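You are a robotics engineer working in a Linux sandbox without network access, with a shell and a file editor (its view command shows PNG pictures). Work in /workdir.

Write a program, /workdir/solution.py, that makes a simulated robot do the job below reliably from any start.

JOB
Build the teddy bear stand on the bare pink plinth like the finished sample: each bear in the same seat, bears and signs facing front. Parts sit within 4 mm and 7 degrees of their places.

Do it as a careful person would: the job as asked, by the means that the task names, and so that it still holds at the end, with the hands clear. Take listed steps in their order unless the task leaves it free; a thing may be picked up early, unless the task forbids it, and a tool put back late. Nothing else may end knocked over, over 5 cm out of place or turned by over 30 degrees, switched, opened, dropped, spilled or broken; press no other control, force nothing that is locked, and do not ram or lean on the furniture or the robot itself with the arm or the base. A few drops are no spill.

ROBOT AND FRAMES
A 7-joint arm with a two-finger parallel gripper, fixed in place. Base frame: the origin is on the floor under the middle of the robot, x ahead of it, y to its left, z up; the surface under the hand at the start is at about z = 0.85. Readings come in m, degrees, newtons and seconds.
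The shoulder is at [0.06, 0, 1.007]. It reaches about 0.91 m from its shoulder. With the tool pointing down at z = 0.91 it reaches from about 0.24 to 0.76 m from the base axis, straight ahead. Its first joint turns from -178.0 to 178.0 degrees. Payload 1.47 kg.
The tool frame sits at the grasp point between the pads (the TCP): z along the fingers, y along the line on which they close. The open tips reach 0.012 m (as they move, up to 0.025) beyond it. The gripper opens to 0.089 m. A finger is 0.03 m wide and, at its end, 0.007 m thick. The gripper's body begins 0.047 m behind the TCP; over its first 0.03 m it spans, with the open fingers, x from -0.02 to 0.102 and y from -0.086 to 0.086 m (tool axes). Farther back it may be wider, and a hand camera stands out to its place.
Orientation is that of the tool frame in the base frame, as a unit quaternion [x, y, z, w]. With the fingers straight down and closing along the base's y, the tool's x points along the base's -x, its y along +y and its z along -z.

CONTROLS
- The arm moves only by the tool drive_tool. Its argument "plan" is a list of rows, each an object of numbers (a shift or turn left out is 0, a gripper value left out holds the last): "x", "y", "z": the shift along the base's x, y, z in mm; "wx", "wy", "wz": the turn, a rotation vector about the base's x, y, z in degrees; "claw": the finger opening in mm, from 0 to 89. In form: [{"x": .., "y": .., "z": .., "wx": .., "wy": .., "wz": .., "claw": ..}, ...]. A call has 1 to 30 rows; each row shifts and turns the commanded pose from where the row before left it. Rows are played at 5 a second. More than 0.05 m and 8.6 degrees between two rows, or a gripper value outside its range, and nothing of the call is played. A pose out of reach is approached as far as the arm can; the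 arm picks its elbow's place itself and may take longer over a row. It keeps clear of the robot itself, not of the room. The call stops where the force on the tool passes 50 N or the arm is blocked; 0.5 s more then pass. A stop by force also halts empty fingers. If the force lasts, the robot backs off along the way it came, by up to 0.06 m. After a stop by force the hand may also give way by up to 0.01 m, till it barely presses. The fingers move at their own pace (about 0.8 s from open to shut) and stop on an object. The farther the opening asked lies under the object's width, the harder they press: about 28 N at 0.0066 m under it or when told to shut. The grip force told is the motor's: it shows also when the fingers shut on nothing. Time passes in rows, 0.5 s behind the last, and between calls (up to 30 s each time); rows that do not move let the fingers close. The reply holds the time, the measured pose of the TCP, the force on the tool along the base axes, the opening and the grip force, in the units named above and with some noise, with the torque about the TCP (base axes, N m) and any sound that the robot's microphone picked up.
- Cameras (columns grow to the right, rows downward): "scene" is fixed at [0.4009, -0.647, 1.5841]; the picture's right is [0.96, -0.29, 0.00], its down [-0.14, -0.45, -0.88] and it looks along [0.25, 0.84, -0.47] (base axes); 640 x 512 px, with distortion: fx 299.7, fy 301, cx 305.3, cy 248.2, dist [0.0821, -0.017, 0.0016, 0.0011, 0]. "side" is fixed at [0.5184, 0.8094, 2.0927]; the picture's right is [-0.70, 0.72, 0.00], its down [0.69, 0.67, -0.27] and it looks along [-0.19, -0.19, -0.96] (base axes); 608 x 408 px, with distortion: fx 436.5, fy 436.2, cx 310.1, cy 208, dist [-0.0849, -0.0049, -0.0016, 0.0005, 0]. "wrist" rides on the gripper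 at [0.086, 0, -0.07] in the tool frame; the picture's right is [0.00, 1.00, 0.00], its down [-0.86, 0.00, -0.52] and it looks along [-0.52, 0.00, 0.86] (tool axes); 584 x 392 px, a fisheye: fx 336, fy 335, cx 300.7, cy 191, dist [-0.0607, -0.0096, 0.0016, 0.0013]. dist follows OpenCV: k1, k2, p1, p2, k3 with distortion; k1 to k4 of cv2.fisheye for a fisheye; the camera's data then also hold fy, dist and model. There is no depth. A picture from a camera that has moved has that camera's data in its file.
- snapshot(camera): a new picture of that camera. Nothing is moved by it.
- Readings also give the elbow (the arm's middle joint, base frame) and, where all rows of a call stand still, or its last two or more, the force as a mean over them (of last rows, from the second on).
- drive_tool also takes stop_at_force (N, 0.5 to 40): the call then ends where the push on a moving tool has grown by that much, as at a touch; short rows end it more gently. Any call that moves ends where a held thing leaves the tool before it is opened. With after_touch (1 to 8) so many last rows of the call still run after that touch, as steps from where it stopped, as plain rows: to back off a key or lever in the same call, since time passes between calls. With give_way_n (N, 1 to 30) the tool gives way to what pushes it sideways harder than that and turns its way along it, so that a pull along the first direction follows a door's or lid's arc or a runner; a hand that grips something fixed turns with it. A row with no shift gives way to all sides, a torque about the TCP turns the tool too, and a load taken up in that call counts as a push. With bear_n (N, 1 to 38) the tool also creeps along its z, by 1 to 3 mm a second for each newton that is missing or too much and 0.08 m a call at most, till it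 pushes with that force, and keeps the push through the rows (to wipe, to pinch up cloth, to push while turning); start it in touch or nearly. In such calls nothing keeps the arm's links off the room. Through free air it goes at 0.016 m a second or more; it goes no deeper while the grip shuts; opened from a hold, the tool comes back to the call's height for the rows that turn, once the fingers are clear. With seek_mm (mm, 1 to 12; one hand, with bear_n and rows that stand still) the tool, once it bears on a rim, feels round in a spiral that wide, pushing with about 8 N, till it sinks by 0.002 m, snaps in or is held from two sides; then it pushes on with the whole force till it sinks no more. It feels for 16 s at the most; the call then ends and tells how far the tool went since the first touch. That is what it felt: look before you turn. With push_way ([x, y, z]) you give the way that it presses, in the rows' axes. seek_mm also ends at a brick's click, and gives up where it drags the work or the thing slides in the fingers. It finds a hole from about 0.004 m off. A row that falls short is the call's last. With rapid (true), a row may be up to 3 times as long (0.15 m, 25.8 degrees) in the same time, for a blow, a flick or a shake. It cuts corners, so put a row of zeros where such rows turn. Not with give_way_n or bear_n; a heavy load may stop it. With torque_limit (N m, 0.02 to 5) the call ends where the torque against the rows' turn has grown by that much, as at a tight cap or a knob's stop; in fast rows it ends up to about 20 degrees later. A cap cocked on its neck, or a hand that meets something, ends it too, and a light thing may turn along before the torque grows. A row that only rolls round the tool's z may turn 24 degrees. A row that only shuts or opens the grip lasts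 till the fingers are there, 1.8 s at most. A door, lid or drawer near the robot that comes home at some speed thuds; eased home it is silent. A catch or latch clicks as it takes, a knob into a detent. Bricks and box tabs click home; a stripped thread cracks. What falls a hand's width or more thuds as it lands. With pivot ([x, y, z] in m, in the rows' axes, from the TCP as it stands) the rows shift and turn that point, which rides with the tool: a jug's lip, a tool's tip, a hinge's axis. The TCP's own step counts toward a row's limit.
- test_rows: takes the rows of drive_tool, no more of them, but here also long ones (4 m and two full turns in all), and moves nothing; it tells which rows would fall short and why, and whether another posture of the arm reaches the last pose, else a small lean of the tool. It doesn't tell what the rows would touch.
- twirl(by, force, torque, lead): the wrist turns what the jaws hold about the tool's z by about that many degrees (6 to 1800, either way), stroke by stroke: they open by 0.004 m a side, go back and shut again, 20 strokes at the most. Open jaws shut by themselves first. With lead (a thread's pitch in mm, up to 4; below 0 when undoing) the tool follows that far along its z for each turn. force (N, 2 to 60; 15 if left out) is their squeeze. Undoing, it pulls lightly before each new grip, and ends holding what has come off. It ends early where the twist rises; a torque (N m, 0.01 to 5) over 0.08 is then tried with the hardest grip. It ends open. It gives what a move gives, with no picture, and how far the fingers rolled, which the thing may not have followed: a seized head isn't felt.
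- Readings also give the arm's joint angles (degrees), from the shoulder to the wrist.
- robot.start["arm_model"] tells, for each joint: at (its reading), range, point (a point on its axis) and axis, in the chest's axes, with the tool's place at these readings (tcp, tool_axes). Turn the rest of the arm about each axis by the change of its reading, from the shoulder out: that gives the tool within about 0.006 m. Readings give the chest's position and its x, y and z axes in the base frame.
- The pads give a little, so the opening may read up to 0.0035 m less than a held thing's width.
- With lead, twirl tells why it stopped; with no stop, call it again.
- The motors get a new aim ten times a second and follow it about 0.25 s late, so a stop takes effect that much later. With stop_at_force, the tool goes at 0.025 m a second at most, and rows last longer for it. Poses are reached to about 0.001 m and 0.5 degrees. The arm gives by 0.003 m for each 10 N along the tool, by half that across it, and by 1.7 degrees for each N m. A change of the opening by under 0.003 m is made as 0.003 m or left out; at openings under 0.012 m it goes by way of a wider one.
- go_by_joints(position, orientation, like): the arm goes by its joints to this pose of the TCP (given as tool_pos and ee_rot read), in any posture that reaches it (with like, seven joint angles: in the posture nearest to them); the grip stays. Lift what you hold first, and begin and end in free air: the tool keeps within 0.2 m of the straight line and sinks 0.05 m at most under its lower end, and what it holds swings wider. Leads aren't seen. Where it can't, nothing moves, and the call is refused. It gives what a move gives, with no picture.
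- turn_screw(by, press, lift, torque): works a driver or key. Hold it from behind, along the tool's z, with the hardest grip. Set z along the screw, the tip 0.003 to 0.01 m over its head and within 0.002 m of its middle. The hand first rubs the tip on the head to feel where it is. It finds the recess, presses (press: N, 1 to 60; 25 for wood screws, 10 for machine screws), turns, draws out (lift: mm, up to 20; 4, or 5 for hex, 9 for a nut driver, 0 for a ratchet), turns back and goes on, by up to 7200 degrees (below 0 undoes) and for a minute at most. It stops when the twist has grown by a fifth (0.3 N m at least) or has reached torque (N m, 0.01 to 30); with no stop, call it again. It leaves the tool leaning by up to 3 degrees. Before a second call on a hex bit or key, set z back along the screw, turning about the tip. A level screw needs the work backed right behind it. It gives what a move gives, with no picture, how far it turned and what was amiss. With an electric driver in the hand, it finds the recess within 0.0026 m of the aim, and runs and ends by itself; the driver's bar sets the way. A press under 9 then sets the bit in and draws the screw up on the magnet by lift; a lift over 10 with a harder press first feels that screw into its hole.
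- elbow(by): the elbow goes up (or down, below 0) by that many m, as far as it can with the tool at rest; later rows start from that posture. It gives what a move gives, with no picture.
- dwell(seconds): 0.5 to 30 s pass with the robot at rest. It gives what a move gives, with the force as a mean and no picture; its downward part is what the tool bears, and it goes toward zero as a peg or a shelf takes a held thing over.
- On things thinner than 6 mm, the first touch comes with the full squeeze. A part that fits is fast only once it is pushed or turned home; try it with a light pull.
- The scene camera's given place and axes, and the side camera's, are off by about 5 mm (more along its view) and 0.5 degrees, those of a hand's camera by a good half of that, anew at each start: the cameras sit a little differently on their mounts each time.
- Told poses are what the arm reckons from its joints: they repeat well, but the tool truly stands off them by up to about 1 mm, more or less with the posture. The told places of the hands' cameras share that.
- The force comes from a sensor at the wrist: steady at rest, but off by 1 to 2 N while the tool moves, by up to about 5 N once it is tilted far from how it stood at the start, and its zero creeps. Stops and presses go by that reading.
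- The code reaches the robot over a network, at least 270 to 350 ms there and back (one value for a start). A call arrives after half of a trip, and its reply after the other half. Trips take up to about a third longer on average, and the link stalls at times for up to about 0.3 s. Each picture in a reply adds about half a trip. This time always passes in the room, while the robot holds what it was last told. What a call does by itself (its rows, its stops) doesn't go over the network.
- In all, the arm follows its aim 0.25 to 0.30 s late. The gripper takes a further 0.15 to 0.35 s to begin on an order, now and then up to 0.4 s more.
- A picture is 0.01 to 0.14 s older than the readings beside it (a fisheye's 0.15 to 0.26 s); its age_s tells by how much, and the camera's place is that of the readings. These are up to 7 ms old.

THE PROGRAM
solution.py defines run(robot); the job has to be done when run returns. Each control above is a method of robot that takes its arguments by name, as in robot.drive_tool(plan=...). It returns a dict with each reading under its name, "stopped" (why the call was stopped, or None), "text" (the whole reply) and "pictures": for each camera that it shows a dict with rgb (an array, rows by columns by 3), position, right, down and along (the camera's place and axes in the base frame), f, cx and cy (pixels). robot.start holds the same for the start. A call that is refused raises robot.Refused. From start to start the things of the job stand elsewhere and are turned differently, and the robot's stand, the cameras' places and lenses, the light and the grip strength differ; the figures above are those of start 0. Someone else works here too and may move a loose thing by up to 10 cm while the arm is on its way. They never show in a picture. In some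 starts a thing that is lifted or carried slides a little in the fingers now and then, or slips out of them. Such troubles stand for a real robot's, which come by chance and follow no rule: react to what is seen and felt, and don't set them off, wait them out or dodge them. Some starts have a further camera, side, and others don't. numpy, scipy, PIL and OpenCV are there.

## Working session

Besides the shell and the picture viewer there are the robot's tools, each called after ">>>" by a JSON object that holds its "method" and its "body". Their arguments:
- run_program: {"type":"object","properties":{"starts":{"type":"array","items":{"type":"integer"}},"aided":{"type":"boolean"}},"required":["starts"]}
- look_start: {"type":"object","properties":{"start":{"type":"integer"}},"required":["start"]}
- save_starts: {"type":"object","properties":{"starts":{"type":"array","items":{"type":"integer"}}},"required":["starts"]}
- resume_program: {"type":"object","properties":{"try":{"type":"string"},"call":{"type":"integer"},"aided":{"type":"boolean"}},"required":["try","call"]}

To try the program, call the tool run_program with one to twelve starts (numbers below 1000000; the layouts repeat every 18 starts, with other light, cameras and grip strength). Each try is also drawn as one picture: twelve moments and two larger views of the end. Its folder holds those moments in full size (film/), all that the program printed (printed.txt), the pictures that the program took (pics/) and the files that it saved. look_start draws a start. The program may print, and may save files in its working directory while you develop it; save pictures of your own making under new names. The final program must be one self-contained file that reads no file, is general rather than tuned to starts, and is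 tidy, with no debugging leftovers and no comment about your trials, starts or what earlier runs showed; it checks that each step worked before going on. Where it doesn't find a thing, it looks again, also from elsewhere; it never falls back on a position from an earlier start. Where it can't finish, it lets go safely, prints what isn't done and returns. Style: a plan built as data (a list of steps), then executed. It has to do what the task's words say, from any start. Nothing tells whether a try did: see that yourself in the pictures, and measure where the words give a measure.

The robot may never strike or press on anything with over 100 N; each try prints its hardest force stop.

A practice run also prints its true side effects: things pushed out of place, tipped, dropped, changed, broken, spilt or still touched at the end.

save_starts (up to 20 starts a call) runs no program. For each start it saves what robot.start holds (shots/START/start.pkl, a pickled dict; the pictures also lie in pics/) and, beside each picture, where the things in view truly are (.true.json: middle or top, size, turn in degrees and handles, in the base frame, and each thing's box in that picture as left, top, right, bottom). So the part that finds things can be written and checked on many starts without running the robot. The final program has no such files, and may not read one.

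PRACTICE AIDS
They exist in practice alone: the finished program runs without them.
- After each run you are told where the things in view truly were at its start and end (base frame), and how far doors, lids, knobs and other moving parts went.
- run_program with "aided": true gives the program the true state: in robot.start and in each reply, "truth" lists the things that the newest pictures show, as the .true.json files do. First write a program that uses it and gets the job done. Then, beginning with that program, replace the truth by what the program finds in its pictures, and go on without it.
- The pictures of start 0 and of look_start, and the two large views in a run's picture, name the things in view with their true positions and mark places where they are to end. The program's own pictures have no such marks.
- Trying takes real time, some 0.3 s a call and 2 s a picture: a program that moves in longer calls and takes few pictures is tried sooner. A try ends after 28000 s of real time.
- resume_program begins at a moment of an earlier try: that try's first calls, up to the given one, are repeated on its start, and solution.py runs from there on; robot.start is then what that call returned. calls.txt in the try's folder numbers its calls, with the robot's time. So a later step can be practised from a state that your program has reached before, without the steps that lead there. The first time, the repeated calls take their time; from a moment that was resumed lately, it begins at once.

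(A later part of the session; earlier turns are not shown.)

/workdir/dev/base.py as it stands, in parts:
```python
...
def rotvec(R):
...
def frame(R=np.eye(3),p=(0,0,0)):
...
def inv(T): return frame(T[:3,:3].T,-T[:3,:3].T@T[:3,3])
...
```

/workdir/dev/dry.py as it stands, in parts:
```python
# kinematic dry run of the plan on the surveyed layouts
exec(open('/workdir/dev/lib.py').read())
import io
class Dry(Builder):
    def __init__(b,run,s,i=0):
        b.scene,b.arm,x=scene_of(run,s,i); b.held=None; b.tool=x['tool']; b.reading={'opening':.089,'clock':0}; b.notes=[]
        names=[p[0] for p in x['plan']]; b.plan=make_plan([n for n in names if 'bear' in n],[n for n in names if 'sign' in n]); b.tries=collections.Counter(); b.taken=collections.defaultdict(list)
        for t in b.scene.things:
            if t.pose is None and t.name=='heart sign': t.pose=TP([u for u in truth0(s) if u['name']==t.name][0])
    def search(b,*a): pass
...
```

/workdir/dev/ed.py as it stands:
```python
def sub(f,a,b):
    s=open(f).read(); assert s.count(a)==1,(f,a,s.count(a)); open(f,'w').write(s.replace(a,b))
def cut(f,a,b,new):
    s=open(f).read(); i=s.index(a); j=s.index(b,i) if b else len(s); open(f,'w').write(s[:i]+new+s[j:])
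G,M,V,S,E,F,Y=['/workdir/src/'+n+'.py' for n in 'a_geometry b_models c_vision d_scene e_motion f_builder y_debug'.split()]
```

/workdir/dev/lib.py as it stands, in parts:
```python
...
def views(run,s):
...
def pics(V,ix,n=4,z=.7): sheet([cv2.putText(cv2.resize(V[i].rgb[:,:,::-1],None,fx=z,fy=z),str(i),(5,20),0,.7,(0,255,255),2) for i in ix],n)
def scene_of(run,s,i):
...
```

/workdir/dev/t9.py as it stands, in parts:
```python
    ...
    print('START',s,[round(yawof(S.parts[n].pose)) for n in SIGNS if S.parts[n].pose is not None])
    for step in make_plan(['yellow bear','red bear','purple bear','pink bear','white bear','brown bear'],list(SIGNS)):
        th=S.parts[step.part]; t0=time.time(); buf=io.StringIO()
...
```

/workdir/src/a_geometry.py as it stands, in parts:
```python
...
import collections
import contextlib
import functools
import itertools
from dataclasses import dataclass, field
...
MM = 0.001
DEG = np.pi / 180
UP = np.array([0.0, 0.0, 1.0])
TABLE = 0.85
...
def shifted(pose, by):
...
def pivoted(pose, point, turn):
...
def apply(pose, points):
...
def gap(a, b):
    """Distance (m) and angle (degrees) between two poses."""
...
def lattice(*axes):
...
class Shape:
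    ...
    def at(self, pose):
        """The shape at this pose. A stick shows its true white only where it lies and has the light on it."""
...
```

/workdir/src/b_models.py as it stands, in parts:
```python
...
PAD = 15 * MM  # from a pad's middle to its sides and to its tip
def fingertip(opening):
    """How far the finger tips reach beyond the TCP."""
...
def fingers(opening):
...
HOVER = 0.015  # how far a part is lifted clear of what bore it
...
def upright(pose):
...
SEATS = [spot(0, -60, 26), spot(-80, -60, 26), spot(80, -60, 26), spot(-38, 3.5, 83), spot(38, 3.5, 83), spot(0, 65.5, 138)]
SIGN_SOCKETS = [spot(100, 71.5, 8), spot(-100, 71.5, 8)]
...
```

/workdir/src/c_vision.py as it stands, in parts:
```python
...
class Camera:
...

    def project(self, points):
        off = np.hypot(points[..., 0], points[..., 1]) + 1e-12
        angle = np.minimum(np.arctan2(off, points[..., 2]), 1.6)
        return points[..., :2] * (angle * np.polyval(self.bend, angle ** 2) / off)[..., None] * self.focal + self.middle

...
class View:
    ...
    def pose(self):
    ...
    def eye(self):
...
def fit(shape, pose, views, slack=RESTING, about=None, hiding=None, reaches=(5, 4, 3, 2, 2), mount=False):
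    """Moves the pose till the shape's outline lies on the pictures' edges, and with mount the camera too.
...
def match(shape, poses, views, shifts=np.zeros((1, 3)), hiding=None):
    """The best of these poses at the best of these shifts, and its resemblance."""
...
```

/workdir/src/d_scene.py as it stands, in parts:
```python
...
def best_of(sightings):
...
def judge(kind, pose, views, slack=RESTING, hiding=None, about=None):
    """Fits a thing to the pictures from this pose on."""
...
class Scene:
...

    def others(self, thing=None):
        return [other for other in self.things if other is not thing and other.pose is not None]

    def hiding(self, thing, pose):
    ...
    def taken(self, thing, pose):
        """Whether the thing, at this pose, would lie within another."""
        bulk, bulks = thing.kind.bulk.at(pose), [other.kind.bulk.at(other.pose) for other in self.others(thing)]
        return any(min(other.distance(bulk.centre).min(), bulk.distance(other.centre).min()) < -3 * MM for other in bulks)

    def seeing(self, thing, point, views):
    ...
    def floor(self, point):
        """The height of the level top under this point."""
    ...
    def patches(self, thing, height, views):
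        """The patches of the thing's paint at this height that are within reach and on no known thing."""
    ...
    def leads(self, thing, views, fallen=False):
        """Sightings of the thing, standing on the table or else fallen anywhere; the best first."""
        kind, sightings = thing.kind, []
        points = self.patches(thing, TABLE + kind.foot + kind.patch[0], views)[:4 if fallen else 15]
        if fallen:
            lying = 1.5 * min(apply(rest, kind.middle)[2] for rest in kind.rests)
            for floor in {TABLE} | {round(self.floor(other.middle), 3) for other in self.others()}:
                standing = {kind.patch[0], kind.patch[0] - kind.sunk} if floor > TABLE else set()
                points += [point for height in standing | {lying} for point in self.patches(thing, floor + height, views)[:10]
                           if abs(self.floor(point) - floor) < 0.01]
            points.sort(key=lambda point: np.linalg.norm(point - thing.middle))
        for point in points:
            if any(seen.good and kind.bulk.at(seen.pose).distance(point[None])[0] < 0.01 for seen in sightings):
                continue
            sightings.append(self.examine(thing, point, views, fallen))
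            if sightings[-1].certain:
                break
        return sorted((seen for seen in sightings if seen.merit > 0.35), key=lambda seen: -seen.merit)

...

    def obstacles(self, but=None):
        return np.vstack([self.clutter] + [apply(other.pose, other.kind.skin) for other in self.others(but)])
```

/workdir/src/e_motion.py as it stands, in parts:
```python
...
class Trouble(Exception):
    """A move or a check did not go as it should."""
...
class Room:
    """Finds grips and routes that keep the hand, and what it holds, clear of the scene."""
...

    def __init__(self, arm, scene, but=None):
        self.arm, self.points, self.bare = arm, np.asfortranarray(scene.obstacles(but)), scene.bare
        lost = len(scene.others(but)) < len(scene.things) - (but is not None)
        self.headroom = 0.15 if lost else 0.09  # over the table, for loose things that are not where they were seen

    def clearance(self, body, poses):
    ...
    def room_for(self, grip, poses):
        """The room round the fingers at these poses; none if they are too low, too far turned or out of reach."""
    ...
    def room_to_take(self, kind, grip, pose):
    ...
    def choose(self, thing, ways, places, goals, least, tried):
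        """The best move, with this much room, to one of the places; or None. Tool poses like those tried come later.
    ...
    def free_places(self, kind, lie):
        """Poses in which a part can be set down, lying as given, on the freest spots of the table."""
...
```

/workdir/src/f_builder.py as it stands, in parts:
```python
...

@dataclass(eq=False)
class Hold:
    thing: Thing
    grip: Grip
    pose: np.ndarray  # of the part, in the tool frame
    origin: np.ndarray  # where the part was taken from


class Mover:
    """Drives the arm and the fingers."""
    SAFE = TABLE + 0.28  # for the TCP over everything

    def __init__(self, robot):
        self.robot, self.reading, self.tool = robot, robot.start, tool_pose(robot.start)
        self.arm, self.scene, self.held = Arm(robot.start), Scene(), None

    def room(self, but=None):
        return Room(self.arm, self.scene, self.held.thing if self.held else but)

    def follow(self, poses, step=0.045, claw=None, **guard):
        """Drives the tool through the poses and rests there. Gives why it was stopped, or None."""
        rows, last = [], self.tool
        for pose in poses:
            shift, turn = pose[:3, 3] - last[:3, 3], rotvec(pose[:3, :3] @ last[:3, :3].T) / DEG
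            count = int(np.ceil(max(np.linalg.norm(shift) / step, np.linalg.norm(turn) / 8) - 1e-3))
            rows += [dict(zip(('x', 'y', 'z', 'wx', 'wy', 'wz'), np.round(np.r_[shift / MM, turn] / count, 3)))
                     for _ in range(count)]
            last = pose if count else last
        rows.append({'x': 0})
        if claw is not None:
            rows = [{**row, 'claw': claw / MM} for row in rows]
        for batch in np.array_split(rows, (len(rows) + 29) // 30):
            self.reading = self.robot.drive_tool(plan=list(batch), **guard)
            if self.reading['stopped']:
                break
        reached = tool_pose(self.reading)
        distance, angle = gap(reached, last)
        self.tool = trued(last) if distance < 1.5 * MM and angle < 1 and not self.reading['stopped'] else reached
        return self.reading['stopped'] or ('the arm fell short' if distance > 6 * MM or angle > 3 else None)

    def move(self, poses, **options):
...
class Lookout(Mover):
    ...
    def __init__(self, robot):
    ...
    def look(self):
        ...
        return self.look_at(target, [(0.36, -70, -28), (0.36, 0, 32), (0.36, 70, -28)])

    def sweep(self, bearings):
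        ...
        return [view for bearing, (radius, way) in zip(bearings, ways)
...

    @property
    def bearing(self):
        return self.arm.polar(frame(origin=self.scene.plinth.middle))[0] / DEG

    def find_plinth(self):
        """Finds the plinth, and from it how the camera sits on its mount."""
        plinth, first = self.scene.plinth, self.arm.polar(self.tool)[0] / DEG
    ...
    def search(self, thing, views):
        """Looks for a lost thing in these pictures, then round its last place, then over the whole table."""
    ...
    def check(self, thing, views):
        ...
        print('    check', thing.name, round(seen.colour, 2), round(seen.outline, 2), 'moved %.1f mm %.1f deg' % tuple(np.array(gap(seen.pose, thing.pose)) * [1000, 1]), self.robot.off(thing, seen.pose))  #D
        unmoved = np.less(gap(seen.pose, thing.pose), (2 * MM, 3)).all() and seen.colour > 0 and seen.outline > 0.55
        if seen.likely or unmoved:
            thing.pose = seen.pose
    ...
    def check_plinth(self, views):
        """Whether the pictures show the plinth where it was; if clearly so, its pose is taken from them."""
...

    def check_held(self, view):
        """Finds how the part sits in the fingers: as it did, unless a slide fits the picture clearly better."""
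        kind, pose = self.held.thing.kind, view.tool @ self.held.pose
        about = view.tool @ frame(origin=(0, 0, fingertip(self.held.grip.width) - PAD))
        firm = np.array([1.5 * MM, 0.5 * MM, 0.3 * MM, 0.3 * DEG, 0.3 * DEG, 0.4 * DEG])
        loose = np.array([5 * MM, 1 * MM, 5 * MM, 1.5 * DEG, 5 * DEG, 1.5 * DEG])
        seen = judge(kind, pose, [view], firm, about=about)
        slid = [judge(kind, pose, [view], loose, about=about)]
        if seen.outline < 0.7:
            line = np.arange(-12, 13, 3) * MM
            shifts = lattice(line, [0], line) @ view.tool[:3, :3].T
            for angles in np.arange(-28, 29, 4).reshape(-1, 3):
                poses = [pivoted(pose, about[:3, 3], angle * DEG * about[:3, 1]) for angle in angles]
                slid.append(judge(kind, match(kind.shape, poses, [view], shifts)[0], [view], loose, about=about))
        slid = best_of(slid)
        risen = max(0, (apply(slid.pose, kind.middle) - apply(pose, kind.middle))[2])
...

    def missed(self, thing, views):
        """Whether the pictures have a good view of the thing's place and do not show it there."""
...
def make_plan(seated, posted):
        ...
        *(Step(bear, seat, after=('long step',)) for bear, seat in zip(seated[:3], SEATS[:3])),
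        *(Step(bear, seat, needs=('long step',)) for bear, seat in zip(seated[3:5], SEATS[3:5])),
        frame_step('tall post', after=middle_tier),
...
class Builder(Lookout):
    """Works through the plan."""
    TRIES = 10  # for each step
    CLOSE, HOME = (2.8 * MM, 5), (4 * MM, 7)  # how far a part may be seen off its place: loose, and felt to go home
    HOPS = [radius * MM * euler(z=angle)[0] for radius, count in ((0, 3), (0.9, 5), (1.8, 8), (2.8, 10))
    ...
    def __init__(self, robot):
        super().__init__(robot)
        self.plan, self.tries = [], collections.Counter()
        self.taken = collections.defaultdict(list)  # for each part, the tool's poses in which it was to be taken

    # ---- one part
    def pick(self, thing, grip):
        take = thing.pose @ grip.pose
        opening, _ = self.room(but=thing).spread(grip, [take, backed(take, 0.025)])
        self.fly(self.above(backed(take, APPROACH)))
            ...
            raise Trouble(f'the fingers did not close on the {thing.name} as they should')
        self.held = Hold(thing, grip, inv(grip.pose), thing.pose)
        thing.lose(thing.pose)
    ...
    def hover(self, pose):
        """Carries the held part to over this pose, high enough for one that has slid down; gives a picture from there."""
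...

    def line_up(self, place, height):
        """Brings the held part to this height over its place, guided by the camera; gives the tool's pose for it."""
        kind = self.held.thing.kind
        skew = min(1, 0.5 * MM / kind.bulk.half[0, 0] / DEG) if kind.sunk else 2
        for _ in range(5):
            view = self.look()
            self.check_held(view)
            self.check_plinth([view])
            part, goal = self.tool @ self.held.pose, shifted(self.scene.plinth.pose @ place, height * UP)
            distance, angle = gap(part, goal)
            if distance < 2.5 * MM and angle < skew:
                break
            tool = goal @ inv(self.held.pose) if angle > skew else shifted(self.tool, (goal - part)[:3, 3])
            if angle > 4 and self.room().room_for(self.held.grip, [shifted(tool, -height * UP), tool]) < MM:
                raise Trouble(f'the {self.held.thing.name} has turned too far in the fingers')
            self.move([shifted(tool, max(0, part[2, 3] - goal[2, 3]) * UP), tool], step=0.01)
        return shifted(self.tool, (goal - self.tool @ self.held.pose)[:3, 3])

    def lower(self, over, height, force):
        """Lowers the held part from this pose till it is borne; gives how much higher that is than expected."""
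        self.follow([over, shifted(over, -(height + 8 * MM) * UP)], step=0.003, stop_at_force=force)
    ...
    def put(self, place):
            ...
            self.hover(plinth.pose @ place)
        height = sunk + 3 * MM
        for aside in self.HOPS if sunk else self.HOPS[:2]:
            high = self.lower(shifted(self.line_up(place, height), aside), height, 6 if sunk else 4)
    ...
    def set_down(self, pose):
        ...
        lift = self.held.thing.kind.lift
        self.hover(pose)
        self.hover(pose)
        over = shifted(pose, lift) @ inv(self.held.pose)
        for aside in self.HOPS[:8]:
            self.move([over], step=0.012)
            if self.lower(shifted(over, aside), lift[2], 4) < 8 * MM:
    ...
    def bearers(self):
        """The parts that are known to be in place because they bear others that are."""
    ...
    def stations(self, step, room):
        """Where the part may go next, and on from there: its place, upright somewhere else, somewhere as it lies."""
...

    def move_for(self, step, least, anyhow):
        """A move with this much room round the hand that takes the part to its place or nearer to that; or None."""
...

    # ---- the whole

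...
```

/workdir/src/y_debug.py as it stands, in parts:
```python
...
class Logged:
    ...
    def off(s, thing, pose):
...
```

View /tmp/m.png

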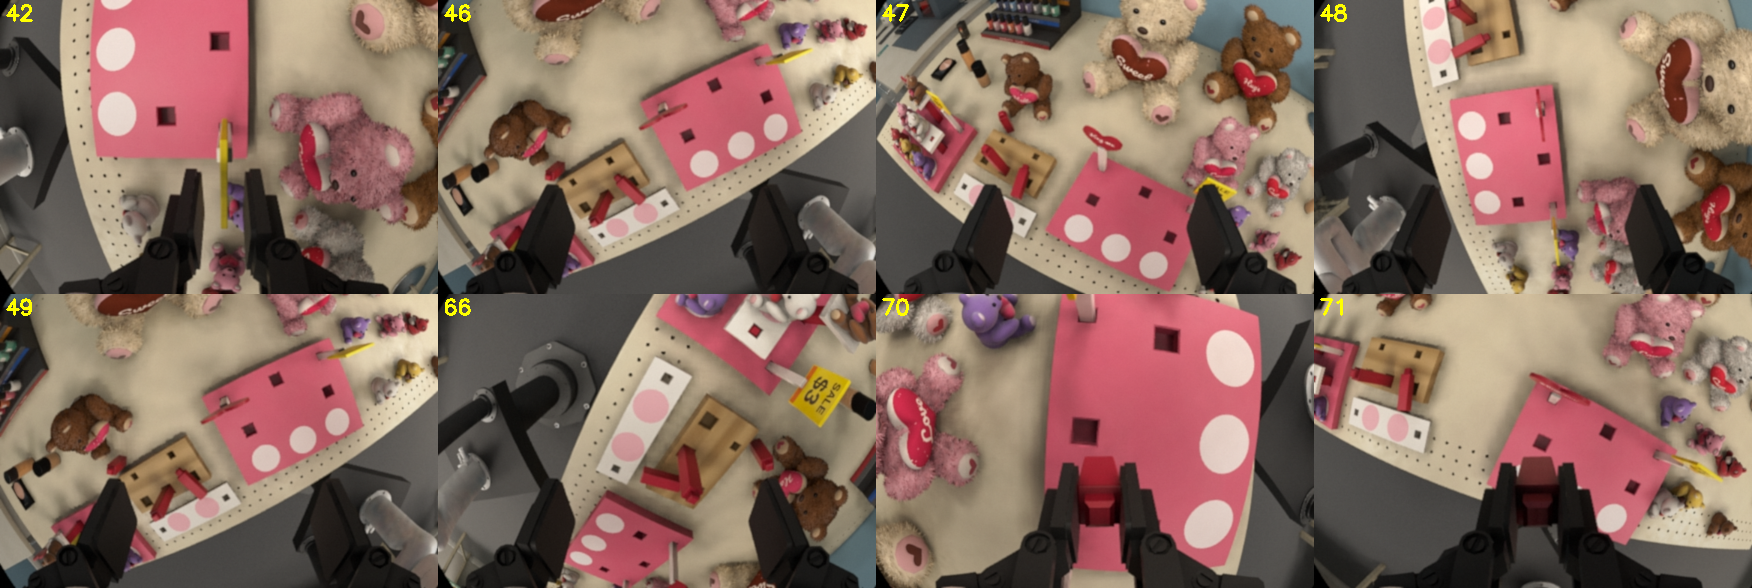

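```bash
cd /workdir && awk '/INJECT/{p=1} p' runs/030_start33/debug.txt | grep "heart sign\|pic" | head -70 | tr '\n' ';' | sed 's/  */ /g; s/heart sign/HS/g; s/call [0-9]*//g' | cut -c1-2500; ls runs/030_start33; cat > /tmp/a.py <<'E'
exec(open('/workdir/dev/lib.py').read())
cam,V,L=views(30,33)
print([t for t in V[47].truth if 'heart' in t['name']])
sc,arm,x=scene_of(30,33,4); cam.mount=x['mount']
th=sc.parts['heart sign']; print(th.last[:3,3], (sc.plinth.pose@SIGN_SOCKETS[1])[:3,3])
for fl,h in ((TABLE,.146),(.876,.14),(.876,.122)):
    print(fl,h,np.array(sc.patches(th,fl+h,V[46:49])[:10]))
E
export OMP_NUM_THREADS=1 OPENBLAS_NUM_THREADS=1; python /tmp/a.py
```

```text
INJECT drop HS 9 13;HS: the held thing left the tool; [pic 46 ]; [pic 47 ]; [pic 48 ]; HS [0.106 0.598 1.016] 0 0 0; HS [0.106 0.598 1.014] 0 0 0; HS [0.226 0.482 0.884] 0 0 0; HS [0.226 0.482 0.882] 0 0 0; HS [0.118 0.646 0.998] 0.11 0.2 0; HS [0.326 0.458 0.884] 0.11 0.09 79; HS [0.09 0.598 0.998] 0 0 0; HS [0.118 0.65 0.996] 0.12 0.21 0; HS [0.09 0.598 0.996] 0 0 0; HS [0.09 0.598 0.996] 0 0 0; HS [0.326 0.458 0.882] 0.1 0.1 78; HS [0.314 0.59 0.858] 0 0 0; HS [0.278 0.642 0.858] 0 0 0; HS [0.338 0.354 0.884] 0 0 0; HS [0.338 0.354 0.882] 0 0 0; HS [-0.022 0.638 0.996] 0.09 0.16 0; HS [0.034 0.666 0.884] 0.03 0.32 81; HS [0.034 0.67 0.882] 0.12 0.27 72; HS [0.018 0.614 0.858] 0 0 0; HS [-0.034 0.706 0.996] 0 0 0; HS [-0.17 0.722 0.996] 0 0 0; HS [0.606 0.114 0.858] 0 0 0; [pic 49 ]; [pic 50 ]; [pic 51 ]; HS [0.106 0.598 1.016] 0 0 0; HS [0.122 0.634 1.016] 0 0 0; HS [0.122 0.634 1.014] 0 0 0; HS [0.102 0.598 1.014] 0 0 0; HS [0.226 0.482 0.884] -0.1 0.09 57; HS [0.226 0.482 0.882] -0.1 0.09 57; HS [0.118 0.646 0.998] 0.11 0.2 0; HS [0.326 0.458 0.884] 0 0 0; HS [0.09 0.598 0.998] 0 0 0; HS [0.118 0.65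 0.996] 0.14 0.2 0; HS [0.09 0.598 0.996] 0 0 0; HS [0.09 0.598 0.996] 0 0 0; HS [0.326 0.458 0.882] 0.14 0.09 86; HS [0.314 0.59 0.858] 0 0 0; HS [0.278 0.642 0.858] 0 0 0; HS [0.338 0.354 0.884] 0 0 0; HS [0.338 0.354 0.882] 0 0 0; HS [-0.022 0.638 0.996] 0 0 0; HS [0.034 0.666 0.884] 0 0 0; HS [0.034 0.67 0.882] 0.11 0.27 105; HS [0.018 0.614 0.858] 0.35 0.45 72; HS [-0.034 0.706 0.996] 0 0 0; HS [-0.17 0.722 0.996] 0 0 0; HS [0.606 0.114 0.858] 0 0 0; [pic 52 ]; [pic 53 ]; [pic 54 ]; HS [0.044 0.613 0.887] 0.13 0.15 63; [pic 55 ]; [pic 56 ]; [pic 57 ]; [pic 58 ]; [pic 59 ]; [pic 60 ]; [pic 61 ]; [pic 62 ]; [pic 63 ]; HS [0.254 0.55 1.016] 0 0 0; HS [0.274 0.522 1.016] 0 0 0; HS [0.254 0.55 1.014] 0 0 0;
calls.txt
debug.txt
film
film.png
log.pkl
pics
printed.txt
solution.py
states.pkl
[{'name': 'heart sign', 'centre': [0.267, 0.539, 0.938], 'size': [0.07, 0.012, 0.161], 'yaw': -49.0, 'tilt': 0, 'foot_top_z': [0.858, 1.019]}]
[0.267 0.538 0.94 ] [0.267 0.538 0.858]
0.85 0.146 [[-0.17   0.722  0.996]
 [-0.022  0.638  0.996]
 [ 0.09   0.598  0.996]
 [-0.034  0.706  0.996]
 [ 0.518  0.242  0.996]
 [ 0.15   0.678  0.996]
 [ 0.118  0.65   0.996]
 [ 0.618  0.53   0.996]
 [ 0.534  0.326  0.996]
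 [ 0.614  0.574  0.996]]
0.876 0.14 [[-0.146  0.702  1.016]
 [-0.022  0.69   1.016]
 [ 0.106  0.598  1.016]
 [ 0.594  0.522  1.016]
 [-0.01   0.622  1.016]
 [ 0.506  0.262  1.016]
 [ 0.158  0.67   1.016]
 [ 0.69   0.542  1.016]
 [ 0.59   0.578  1.016]
 [ 0.638  0.562  1.016]]
0.876 0.122 [[-0.166  0.718  0.998]
 [ 0.09   0.598  0.998]
 [-0.018  0.634  0.998]
 [-0.034  0.706  0.998]
 [ 0.518  0.242  0.998]
 [ 0.154  0.674  0.998]
 [ 0.118  0.646  0.998]
 [ 0.714  0.546  0.998]
 [ 0.614  0.53   0.998]
 [ 0.534  0.326  0.998]]
```

```bash
cd /workdir && awk '/white bear is not where/{p=1} p' runs/030_start33/debug.txt | grep "white bear\|pic\|check" | head -90 | tr '\n' ';' | sed 's/  */ /g; s/white bear/WB/g; s/call [0-9]*//g; s/TRUE off[^;]*;/;/g' | cut -c1-3500; cat > /tmp/a.py <<'E'
exec(open('/workdir/dev/lib.py').read())
cam,V,L=views(30,33)
pics(V,[162,163,164,165,166,167,168,175],4,.75)
E
export OMP_NUM_THREADS=1 OPENBLAS_NUM_THREADS=1; python /tmp/a.py
```

```text
WB: the WB is not where it was; [pic 163 ]; [pic 164 ]; [pic 165 ]; check right post 0.53 0.82 moved 0.3 mm 0.4 deg ; check sale sign 0.25 0.6 moved 0.8 mm 0.4 deg ; check yellow bear 0.42 0.48 moved 0.3 mm 0.5 deg ; check purple bear 0.58 0.68 moved 12.9 mm 35.5 deg ; check pink bear 0.59 0.58 moved 0.8 mm 0.5 deg ; check WB -0.17 0.07 moved 0.7 mm 4.0 deg ; check WB -0.17 0.07 moved 0.7 mm 4.0 deg ; WB [0.402 0.166 0.882] 0.31 0.43 1; WB [0.31 0.206 0.89 ] 0 0 0; WB [0.31 0.21 0.906] 0.59 0.18 137; WB [0.31 0.21 0.908] 0.59 0.18 137; WB [0.31 0.21 0.909] 0.59 0.18 137; WB [0.306 0.214 0.914] 0.54 0.23 154; WB [0.306 0.214 0.916] 0.54 0.23 154; WB [0.226 0.33 0.906] 0.27 0.14 0; WB [0.226 0.33 0.908] 0.23 0.12 0; WB [0.226 0.33 0.909] 0.25 0.1 0; WB [0.222 0.334 0.89 ] 0.28 0.23 24; WB [0.578 0.358 0.882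] 0.21 0.26 58; WB [0.114 0.458 0.89 ] 0.28 0.38 102; WB [0.102 0.466 0.882] 0.3 0.35 106; [pic 166 ]; [pic 167 ]; [pic 168 ]; WB [0.397 0.172 0.89 ] 0.41 0.42 1; [pic 169 ]; [pic 170 ]; [pic 171 ]; WB [0.088 0.494 0.872] 0.28 0.16 0; [pic 172 ]; [pic 173 ]; [pic 174 ]; WB [0.101 0.482 0.88 ] 0.39 0.26 116; [pic 175 ]; [pic 176 ]; [pic 177 ]; WB [0.394 0.17 0.882] 0.39 0.47 2; WB [0.306 0.21 0.89 ] 0 0 0; WB [0.31 0.21 0.906] 0.49 0.16 0; WB [0.31 0.21 0.908] 0.51 0.16 0; WB [0.214 0.338 0.89 ] 0 0 0; WB [0.578 0.354 0.882] 0.19 0.0 0.0; WB [ 0.682 -0.022 0.89 ] 0.56 0.53 127; found WB 0.56 0.53 ; [pic 178 ]; check long step 0.6 0.99 moved 0.4 mm 0.1 deg ; [pic 179 ]; check long step 0.51 0.92 moved 0.9 mm 0.1 deg ; [pic 180 ]; check long step 0.35 0.88 moved 0.7 mm 0.0 deg ; [pic 181 ]; [pic 182 ]; [pic 183 ]; [pic 184 ]; [pic 185 ]; check long step 0.43 0.95 moved 0.5 mm 0.3 deg ; [pic 186 ]; check red bear 0.26 0.56 moved 0.2 mm 0.6 deg ; [pic 187 ]; check red bear 0.51 0.65 moved 0.5 mm 0.2 deg ; [pic 188 ]; check red bear 0.7 0.65 moved 0.5 mm 0.3 deg ; [pic 189 ]; [pic 190 ]; [pic 191 ]; [pic 192 ]; check red bear 0.72 0.65 moved 0.6 mm 0.8 deg ; [pic 193 ]; check pink bear 0.73 0.76 moved 0.3 mm 1.5 deg ; [pic 194 ]; check pink bear 0.8 0.93 moved 0.9 mm 0.2 deg ; [pic 195 ]; check pink bear 0.72 0.94 moved 0.5 mm 0.2 deg ; [pic 196 ]; [pic 197 ]; [pic 198 ]; [pic 199 ]; check pink bear 0.68 0.8 moved 0.5 mm 0.3 deg ; no grip WB 0.006 False 0; no grip WB 0.003 False 0; no grip WB 0.003 True 0; no grip WB 0.003 False 0; [pic 200 ]; check tall post 0.38 0.73 moved 0.5 mm 0.7 deg ; [pic 201 ]; check tall post 0.64 0.81 moved 0.8 mm 0.5 deg ;
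```

View /tmp/m.png

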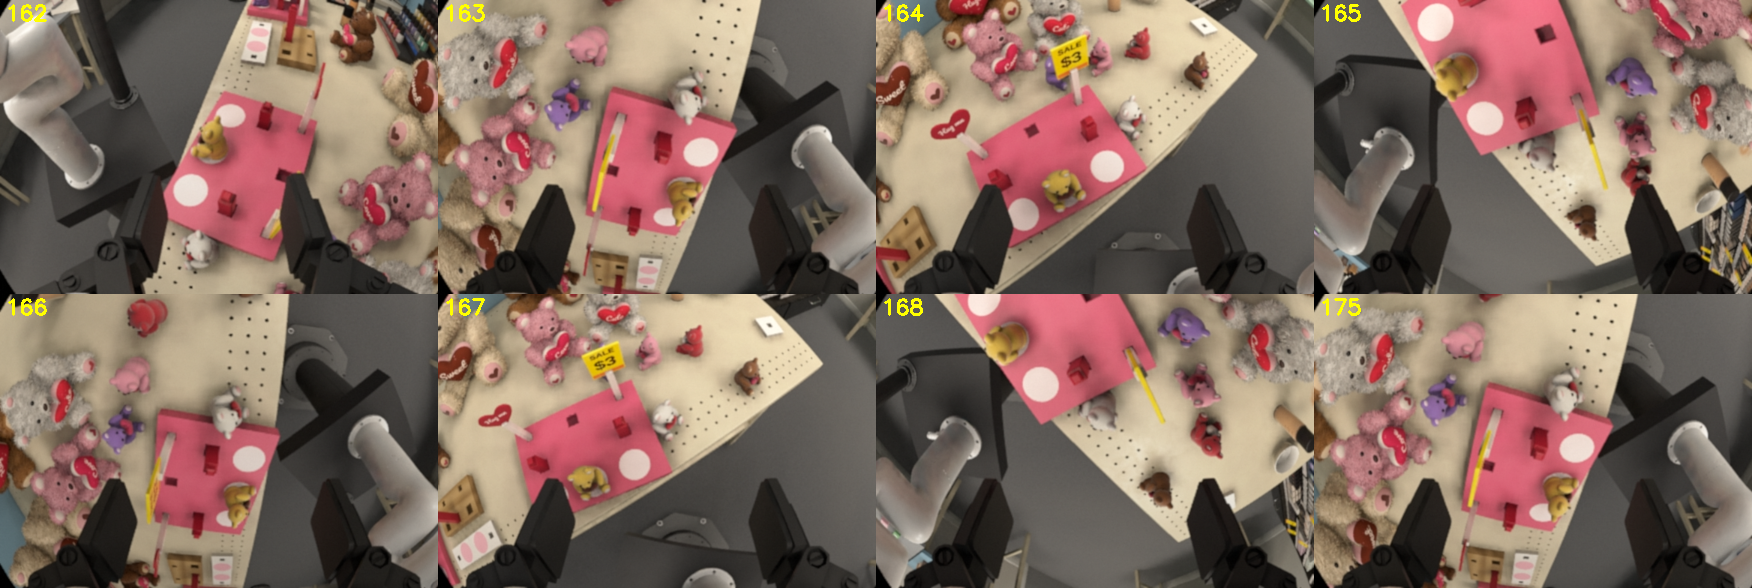

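```bash
cd /workdir && cp -r src /tmp/src_bak30 && cat > /tmp/e.py <<'E'
exec(open('/workdir/dev/ed.py').read())
sub(G,"import contextlib\n","import contextlib\nimport copy\n")
sub(V,'''    def project(self, points):
        return self.camera.project(apply(inv(self.pose), points))
''','''    def beside(self, other):
        """This picture as if it had been taken where the other was, which is true of what the hand holds."""
        view = copy.copy(self)
        view.told, view.tool = other.told, other.tool
        return view

    def project(self, points):
        return self.camera.project(apply(inv(self.pose), points))
''')
# scene
sub(S,'''    def others(self, thing=None):
        return [other for other in self.things if other is not thing and other.pose is not None]
''','''    def others(self, *but):
        return [other for other in self.things if other not in but and other.pose is not None]
''')
sub(S,'''        """Whether the thing, at this pose, would lie within another."""
        bulk, bulks = thing.kind.bulk.at(pose), [other.kind.bulk.at(other.pose) for other in self.others(thing)]
        return any(min(other.distance(bulk.centre).min(), bulk.distance(other.centre).min()) < -3 * MM for other in bulks)
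''','''        """Whether the thing, at this pose, would lie within the table or another thing."""
        bulk, bulks = thing.kind.bulk.at(pose), [other.kind.bulk.at(other.pose) for other in self.others(thing)]
        return apply(pose, thing.kind.skin)[:, 2].min() < TABLE - 8 * MM or any(
            min(other.distance(bulk.centre).min(), bulk.distance(other.centre).min()) < -3 * MM for other in bulks)
''')
cut(S,"            for floor in {TABLE} |","            points.sort(",'''            for floor in {TABLE} | {round(self.floor(other.middle) / 0.005) * 0.005 for other in self.others()}:
                for height in {lying, kind.patch[0], kind.patch[0] - kind.sunk * (floor > TABLE + MM)}:
                    points += [np.r_[point[:2], self.floor(point) + height]
                               for point in [thing.middle] + self.patches(thing, floor + height, views)[:10]
                               if abs(self.floor(point) - floor) < 0.005]
''')
sub(S,'''        points = self.patches(thing, TABLE + kind.foot + kind.patch[0], views)[:4 if fallen else 15]
        if fallen:
''','''        points = [] if fallen else self.patches(thing, TABLE + kind.foot + kind.patch[0], views)[:15]
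        if fallen:
''')
sub(S,"for floor in {TABLE} | {round(self.floor(other.middle) / 0.005) * 0.005 for other in self.others()}:",
 "for floor in {round(top / 0.005) * 0.005 for top in [TABLE] + [self.floor(o.middle) for o in self.others()]}:")
sub(S,"points.sort(key=lambda point: np.linalg.norm(point - thing.middle))","points.sort(key=lambda point: np.linalg.norm((point - thing.middle)[:2]))")
sub(S,'''    def obstacles(self, but=None):
        return np.vstack([self.clutter] + [apply(other.pose, other.kind.skin) for other in self.others(but)])''',
'''    def obstacles(self, *but):
        return np.vstack([self.clutter] + [apply(other.pose, other.kind.skin) for other in self.others(*but)])''')
sub(E,'''    def __init__(self, arm, scene, but=None):
        self.arm, self.points, self.bare = arm, np.asfortranarray(scene.obstacles(but)), scene.bare
        lost = len(scene.others(but)) < len(scene.things) - (but is not None)
        self.headroom = 0.15 if lost else 0.09  # over the table, for loose things that are not where they were seen
''','''    def __init__(self, arm, scene, *but):
        self.arm, self.points, self.bare = arm, np.asfortranarray(scene.obstacles(*but)), scene.bare
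        lost = any(thing.pose is None and thing not in but for thing in scene.things)
        self.headroom = 0.21 if lost else 0.09  # over the table, for loose things that are not where they were seen
''')
# builder
cut(F,"@dataclass(eq=False)\nclass Hold:","class Mover:",'''@dataclass(eq=False)
class Hold:
    thing: Thing
    grip: Grip
    origin: np.ndarray  # where the part was taken from
    seat: np.ndarray  # its pose in the tool frame, as it was taken or last slid
    pose: np.ndarray  # the same, as the pictures since then refine it
    views: list = field(default_factory=list)

    FIRM = np.array([1.5 * MM, 0.5 * MM, 0.3 * MM, 0.3 * DEG, 0.3 * DEG, 0.4 * DEG])
    LOOSE = np.array([5 * MM, 1 * MM, 5 * MM, 1.5 * DEG, 5 * DEG, 1.5 * DEG])

    def pads(self, view):
        return view.tool @ frame(origin=(0, 0, fingertip(self.grip.width) - PAD))

    def refine(self, view):
        """Fits the part to this picture and to the last two that have another background."""
        self.views = [old for old in self.views if gap(old.tool, view.tool)[0] > 8 * MM][-2:] + [view]
        views = [old.beside(view) for old in self.views]
        self.pose = inv(view.tool) @ fit(self.thing.kind.shape, view.tool @ self.seat, views, self.FIRM, self.pads(view))[0]

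    def slid(self, views):
        """The part's pose in the tool frame if a slide fits these pictures clearly better than none; else None."""
        kind, tool, pads = self.thing.kind, views[0].tool, self.pads(views[0])
        pose, views = tool @ self.pose, [view.beside(views[0]) for view in views]
        seen, guesses = judge(kind, pose, views, self.FIRM, about=pads), [pose]
        if seen.outline < 0.7:
            line = np.arange(-12, 13, 3) * MM
            for angles in np.arange(-28, 29, 4).reshape(-1, 3):
                poses = [pivoted(pose, pads[:3, 3], angle * DEG * pads[:3, 1]) for angle in angles]
                guesses.append(match(kind.shape, poses, views, lattice(line, [0], line) @ tool[:3, :3].T)[0])
        slid = best_of(judge(kind, guess, views, self.LOOSE, about=pads) for guess in guesses)
        risen = max(0, (apply(slid.pose, kind.middle) - apply(pose, kind.middle))[2])
        doubt = 0.12 + min(0.2, 0.05 * risen / MM) + 0.008 * gap(slid.pose, pose)[1]
        print('    held%d %.2f %.2f | %.2f %.2f' % (len(views), seen.colour, seen.outline, slid.colour, slid.outline), end=' ')  #D
        return inv(tool) @ slid.pose if slid.likely and slid.merit > seen.merit + doubt / np.sqrt(len(views)) else None


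''')
sub(F,'''    def room(self, but=None):
        return Room(self.arm, self.scene, self.held.thing if self.held else but)
''','''    def room(self, *but):
        return Room(self.arm, self.scene, *but, self.held and self.held.thing)
''')
sub(F,"self.room(but=thing).spread","self.room(thing).spread")
cut(F,"    def check_held(self, view):","    def missed(",'''    def check_held(self, view):
        """Finds how the part sits in the fingers. A slide counts if a picture from higher up bears it out."""
        held, here = self.held, self.tool
        if held.slid([view]) is not None:
            self.follow([shifted(here, 0.02 * UP)])
            views = [view, self.look()]
            self.move([here])
            if (seat := held.slid(views)) is not None:
                held.seat, held.views = seat, views
                print('SLID', end=' ')  #D
        held.refine(view)
        change = inv(held.pads(view)) @ view.tool @ held.pose @ held.grip.pose @ inv(view.tool) @ held.pads(view)  #D
        print((change[:3, 3] / MM).round(1), (rotvec(change[:3, :3]) / DEG).round(1), self.robot.off(held.thing, view.tool @ held.pose))  #D

''')
sub(F,"Hold(thing, grip, inv(grip.pose), thing.pose)","Hold(thing, grip, thing.pose, inv(grip.pose), inv(grip.pose))")
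sub(F,'''        unmoved = np.less(gap(seen.pose, thing.pose), (2 * MM, 3)).all() and seen.colour > 0 and seen.outline > 0.55
''','''        unmoved = np.less(gap(seen.pose, thing.pose), (2 * MM, 3)).all() and seen.possible
''')
sub(S,'''    @property
    def likely(self):''','''    @property
    def possible(self):
        return self.colour > 0 and self.outline > 0.3 and self.colour + self.outline > 0.57

    @property
    def likely(self):''')
cut(F,"    def line_up(self","    def lower(",'''    def line_up(self, place, height):
        """Brings the held part to this height over its place, guided by the camera; gives the tool's pose for it."""
        held, plinth = self.held, self.scene.plinth
        skew = min(1, 0.5 * MM / held.thing.kind.bulk.half[0, 0] / DEG) if held.thing.kind.sunk else 2
        for looks in range(5):
            part, goal = self.tool @ held.pose, shifted(plinth.pose @ place, height * UP)
            distance, angle = gap(part, goal)
            tool = goal @ inv(held.pose) if angle > skew else shifted(self.tool, (goal - part)[:3, 3])
            if (np.greater(gap(held.pose, inv(held.grip.pose)), (4 * MM, 4)).any()
                    and self.room().room_for(held.grip, [shifted(tool, -height * UP), tool]) < 0.5 * MM):
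                raise Trouble(f'the {held.thing.name} has slid too far in the fingers')
            if looks == 4 or (looks and distance < 2.5 * MM and angle < skew):
                return shifted(self.tool, (goal - part)[:3, 3])
            if distance > 2.5 * MM or angle > skew:
                self.move([shifted(tool, max(0, part[2, 3] - goal[2, 3]) * UP), tool], step=0.01)
            view = self.look()
            self.check_held(view)
            self.check_plinth([view])

''')
sub(F,"        height = sunk + 3 * MM\n","        self.line_up(place, sunk + HOVER)\n        height = sunk + 3 * MM\n")
sub(F,'''        self.hover(pose)
        self.hover(pose)
        over = shifted(pose, lift) @ inv(self.held.pose)
''','''        self.hover(pose)
        self.move([shifted(pose, lift) @ inv(self.held.pose)], step=0.012)
        self.check_held(self.look())
        over = shifted(pose, lift) @ inv(self.held.pose)
''')
sub(F,"needs=('long step',)) for bear, seat in zip(seated[3:5], SEATS[3:5])),","needs=('long step',), after=seated[:3]) for bear, seat in zip(seated[3:5], SEATS[3:5])),")
sub(F,"        self.plan, self.tries = [], collections.Counter()\n","        self.plan, self.tries = [], collections.Counter()\n        self.stuck = None  # the step for which other parts are being moved aside\n")
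cut(F,"    def move_for(self","    # ---- the whole",'''    def move_for(self, step, least, anyhow, without=()):
        """A move with this much room round the hand that takes the part to its place or nearer to that; or None."""
        thing = self.scene.parts[step.part]
        if thing.pose is None:
            self.tries[step.part] += 3
            self.search(thing, [])
        if thing.pose is None or (anyhow and (upright(thing.pose) or not thing.kind.holds)):
            return None
        room, kind = self.room(thing, *without), thing.kind
        ways = [grip for grip in (kind.makeshifts if anyhow else kind.grips_at)(thing.pose)
                if room.room_to_take(kind, grip, thing.pose) > least]
        for places, goals in self.stations(step, room) if ways else ():
            if places and not (anyhow and upright(places[0])):
                if move := room.choose(thing, ways, places, goals, least, self.taken[step.part]):
                    return move
        print('    no grip', thing.name, least, anyhow, len(ways))  #D
        return None

    def first_move(self, steps, levels, without=()):
        """The first move for any of the steps, level by level."""
        moves = (self.move_for(step, *level, without) for level, step in itertools.product(levels, steps))
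        return next(filter(None, moves), None)

    def blockers(self, step):
        """As few other parts as have to go for there to be a move for this step; none if that would not help."""
        thing, fixed = self.scene.parts[step.part], self.bearers() | {step.part, *step.needs}

        def distance(part):
            return min(np.linalg.norm(part.middle - end) for end in (thing.middle, (self.scene.plinth.pose @ step.place)[:3, 3]))
        parts = [part for name, part in self.scene.parts.items() if name not in fixed and part.pose is not None
                 and upright(part.pose) and not part.kind.lettered and distance(part) < 0.25]
        if not self.first_move([step], self.ROOMY[1:], parts):
            return []
        for part in sorted(parts, key=distance, reverse=True):
            fewer = [other for other in parts if other is not part]
            parts = fewer if self.first_move([step], self.ROOMY[1:], fewer) else parts
        return parts

    def make_room(self, steps):
        """A move that sets a part aside which is in the way of one of the steps; or None."""
        for step in (step for step in steps if self.scene.parts[step.part].pose is not None):
            for part in self.blockers(step):
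                room, kind, least = self.room(part), part.kind, 2 * MM
                places = [place for place in room.free_places(kind, np.eye(4)) if gap(place, part.pose)[0] > 0.08]
                if move := room.choose(part, kind.grips, places, [], least, self.taken[part.name]):
                    self.stuck = step
                    self.tries[step.part] += 1
                    self.tries[part.name] -= 1
                    print('make room for', step.part)  #D
                    return move
        return None

    def next_move(self):
        """The first due move with room to spare; failing that with less, out of order, or one that makes room."""
        astray, due = self.astray(), self.due(patient=False)
        stuck = [step for step in astray + due if step is self.stuck][:1]
        return (self.first_move(astray, self.ROOMY + self.TIGHT) or self.first_move(stuck, self.ROOMY) or self.make_room(stuck)
                or self.first_move(self.due(patient=True), self.ROOMY) or self.first_move(due, self.ROOMY[1:] + self.TIGHT)
                or self.make_room(astray + due))

''')
sub(F,"    TRIES = 10  # for each step\n","    TRIES = 12  # for each step\n    ROOMY = [(6 * MM, False), (3 * MM, False), (3 * MM, True)]  # room round the hand, and whether any grip will do\n    TIGHT = [(0.5 * MM, False), (0.5 * MM, True)]\n")
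E
python /tmp/e.py && sed -n '/^class Step/,/^def make_plan/p' src/f_builder.py; sed -n '/for part in lost + missed/,/^class Step/p' src/f_builder.py; cat dev/dry.py dev/base.py | head -130; grep -n "but=" src/*.py dev/*.py
```

```text
class Step:
    part: str
    place: np.ndarray  # on the plinth
    needs: tuple = ()  # the parts that bear it
    after: tuple = ()  # the parts that it would be in the way of


def make_plan(seated, posted):
        for part in lost + missed:
            if part in missed:
                part.pose = part.last
                if not self.missed(part, views):
                    continue
                part.lose(part.last)
            self.search(part, views if np.linalg.norm(part.middle - point) < 0.12 else [])


# ---------------------------------------------------------------- the job

@dataclass
class Step:
# kinematic dry run of the plan on the surveyed layouts
exec(open('/workdir/dev/lib.py').read())
import io
class Dry(Builder):
    def __init__(b,run,s,i=0):
        b.scene,b.arm,x=scene_of(run,s,i); b.held=None; b.tool=x['tool']; b.reading={'opening':.089,'clock':0}; b.notes=[]
        names=[p[0] for p in x['plan']]; b.plan=make_plan([n for n in names if 'bear' in n],[n for n in names if 'sign' in n]); b.tries=collections.Counter(); b.taken=collections.defaultdict(list)
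        for t in b.scene.things:
            if t.pose is None and t.name=='heart sign': t.pose=TP([u for u in truth0(s) if u['name']==t.name][0])
    def search(b,*a): pass
    def move(b,poses,**k): b.tool=poses[-1]; b.top=max(p[2,3] for p in poses)
    def play(b):
        while (m:=b.next_move()):
            th,g=m.thing,m.grip; b.tries[th.name]+=1; b.taken[th.name].append(th.pose@g.pose); note=th.name.replace(' bear','').replace(' ','_')
            try:
                take=th.pose@g.pose; b.reading['opening']=.089; b.tool=b.above(backed(take,APPROACH))
                if not b.arm.reaches(b.tool): raise Trouble('high')
                b.reading['opening']=g.width+.016; b.go(backed(take,APPROACH)); b.held=Hold(th,g,inv(g.pose),th.pose); old=th.pose; th.pose=None; b.reading['opening']=g.width
                b.tool=shifted(take,th.kind.lift if upright(old) else .006*UP); b.go(shifted(m.place,th.kind.lift)@g.pose); th.pose=m.place; b.held=None
                b.reading['opening']=g.width+.016; b.tool=shifted(m.place@g.pose,.045*UP); b.go(b.above(b.tool))
            except Trouble as e:
                note+=f'!{e}'
                if b.held: th.pose=old; b.held=None
            if m.room<.008: note+=f'({m.room*1000:.0f})'
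            if not b.scene.on_plinth(m.place[:3,3]): note+='>T' if upright(m.place) else '>L'
            b.notes.append(note)
        return ' '.join(b.notes)+' | OPEN '+str([s.part for s in b.open_steps()])
if __name__=='__main__' and sys.argv[0].endswith('dry.py'):
    for s in map(int,sys.argv[1:]):
        b=Dry(LAY[s],s); t=time.time()
        with contextlib.redirect_stdout(io.StringIO()): r=b.play()
        print(s,r,round(time.time()-t),'s',flush=True)
import numpy as np, pickle, json, time
import cv2
from scipy.spatial.transform import Rotation

def rot(v):
    return cv2.Rodrigues(np.asarray(v,float))[0]
def rotvec(R):
    return Rotation.from_matrix(R).as_rotvec()
def rx(a): return rot([np.radians(a),0,0])
def ry(a): return rot([0,np.radians(a),0])
def rz(a): return rot([0,0,np.radians(a)])
def frame(R=np.eye(3),p=(0,0,0)):
    T=np.eye(4);T[:3,:3]=R;T[:3,3]=p;return T
def inv(T): return frame(T[:3,:3].T,-T[:3,:3].T@T[:3,3])
def hand_pose(p,yaw,lean=0):
    "yaw: side on which the camera is; lean: fingers point to that side"
    return frame(rz(yaw)@ry(-lean)@rx(180),p)
def tool_of(r): return frame(Rotation.from_quat(r['ee_rot']).as_matrix(),r['tool_pos'])

class Arm:
    def __init__(s,start):
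        m=start['arm_model']; C=np.array(start['chest axes']).T; c=np.array(start['chest position'])
        s.at=np.radians(m['at']); s.lim=np.radians(m['range'])
        s.pt=np.array(m['point'])@C.T+c; s.ax=np.array(m['axis'])@C.T; s.ax/=np.linalg.norm(s.ax,axis=1)[:,None]
        s.tcp=frame(Rotation.from_matrix(C@np.array(m['tool_axes']).T).as_matrix(),C@m['tcp']+c)
    def fk(s,q):
        R=np.eye(3);t=np.zeros(3);P=[];A=[]
        for p,a,d in zip(s.pt,s.ax,q-s.at):
            P.append(R@p+t);A.append(R@a)
            Q=rot(a*d); t=t+R@(p-Q@p); R=R@Q
        T=frame(R,t)@s.tcp
        P=np.array(P);A=np.array(A)
        return T,np.vstack([np.cross(A,T[:3,3]-P).T,A.T*0.3])
    def ik(s,T,q=None):
        if q is None:
            az=np.arctan2(T[1,3]-s.pt[0,1],T[0,3]-s.pt[0,0])
            yaw=np.arctan2(-T[0,1],T[1,1])+np.pi
            q=np.array([az,0.3,0,1.4,0,1.4,(az-yaw+np.pi)%(2*np.pi)-np.pi])
        for i in range(60):
            F,J=s.fk(q)
            e=np.r_[T[:3,3]-F[:3,3],0.3*rotvec(T[:3,:3]@F[:3,:3].T)]
            Ji=J.T@np.linalg.inv(J@J.T+1e-4*np.eye(6))
            n=np.zeros(7);n[2]=-0.5*q[2]
            d=Ji@e+(n-np.linalg.pinv(J)@J@n)
            q=np.clip(q+d*min(1,0.4/np.abs(d).max()),s.lim[:,0],s.lim[:,1])
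            if np.abs(d).max()<1e-3: break
        return q,np.linalg.norm(e)

class Dev:
    def __init__(s,robot):
        s.robot=robot; s.r=robot.start; s.arm=Arm(robot.start); s.log=[]; s.truth=robot.start.get('truth')
    @property
    def T(s): return tool_of(s.r)
    def move(s,T,step=0.04,turn=8,claw=None,quiet=True,still=0,**kw):
        C=s.T; d=T[:3,3]-C[:3,3]; w=np.degrees(rotvec(T[:3,:3]@C[:3,:3].T))
        n=min(30-still,max(1,int(np.ceil(max(np.linalg.norm(d)/step,np.linalg.norm(w)/turn)))))
        row=dict(x=d[0]*1000/n,y=d[1]*1000/n,z=d[2]*1000/n,wx=w[0]/n,wy=w[1]/n,wz=w[2]/n)
        if claw is not None: row['claw']=claw
        s.r=s.robot.drive_tool(plan=[row]*n+[{'x':0}]*still,**kw)
        e=s.T[:3,3]-T[:3,3]
        if not quiet or np.linalg.norm(e)>0.002 or s.r['stopped']: print('move err',np.round(e*1000,1),np.round(np.degrees(rotvec(s.T[:3,:3]@T[:3,:3].T)),2),s.r['joint angles'],s.r['stopped'],s.r['ft_force'],s.r['opening'])
        return s.r
    def go(s,T):
        q,e=s.arm.ik(T)
        if e>0.002: print('no ik',e,T[:3,3]); return None
        try:
            s.r=s.robot.go_by_joints(position=list(T[:3,3]),orientation=list(Rotation.from_matrix(T[:3,:3]).as_quat()),like=list(np.degrees(q)))
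        except s.robot.Refused as ex:
            print('refused',ex); return None
        print('go',np.round(np.degrees(q)),s.r['joint angles'],np.round((s.T[:3,3]-T[:3,3])*1000,1),s.r['stopped'],s.r['clock'])
        return s.r
    def claw(s,w,n=1):
        s.r=s.robot.drive_tool(plan=[{'claw':w}]*n); return s.r
    def snap(s,tag='',cam='wrist'):
        r=s.robot.snapshot(camera=cam); r['tag']=tag; r['last']={k:v for k,v in s.r.items() if k not in('pictures','truth')}; s.log.append(r); s.truth=r.get('truth'); return r
    def save(s): pickle.dump(s.log,open('log.pkl','wb'))
def cam_pose(target,dist,yaw,lean):
    "tool pose with the camera axis through the target"
    T=hand_pose((0,0,0),yaw,lean)
    T[:3,3]=np.array(target)-T[:3,:3]@(np.array([0.086,0,-0.07])+dist*np.array([-0.45,0,0.893]))
    return T
```

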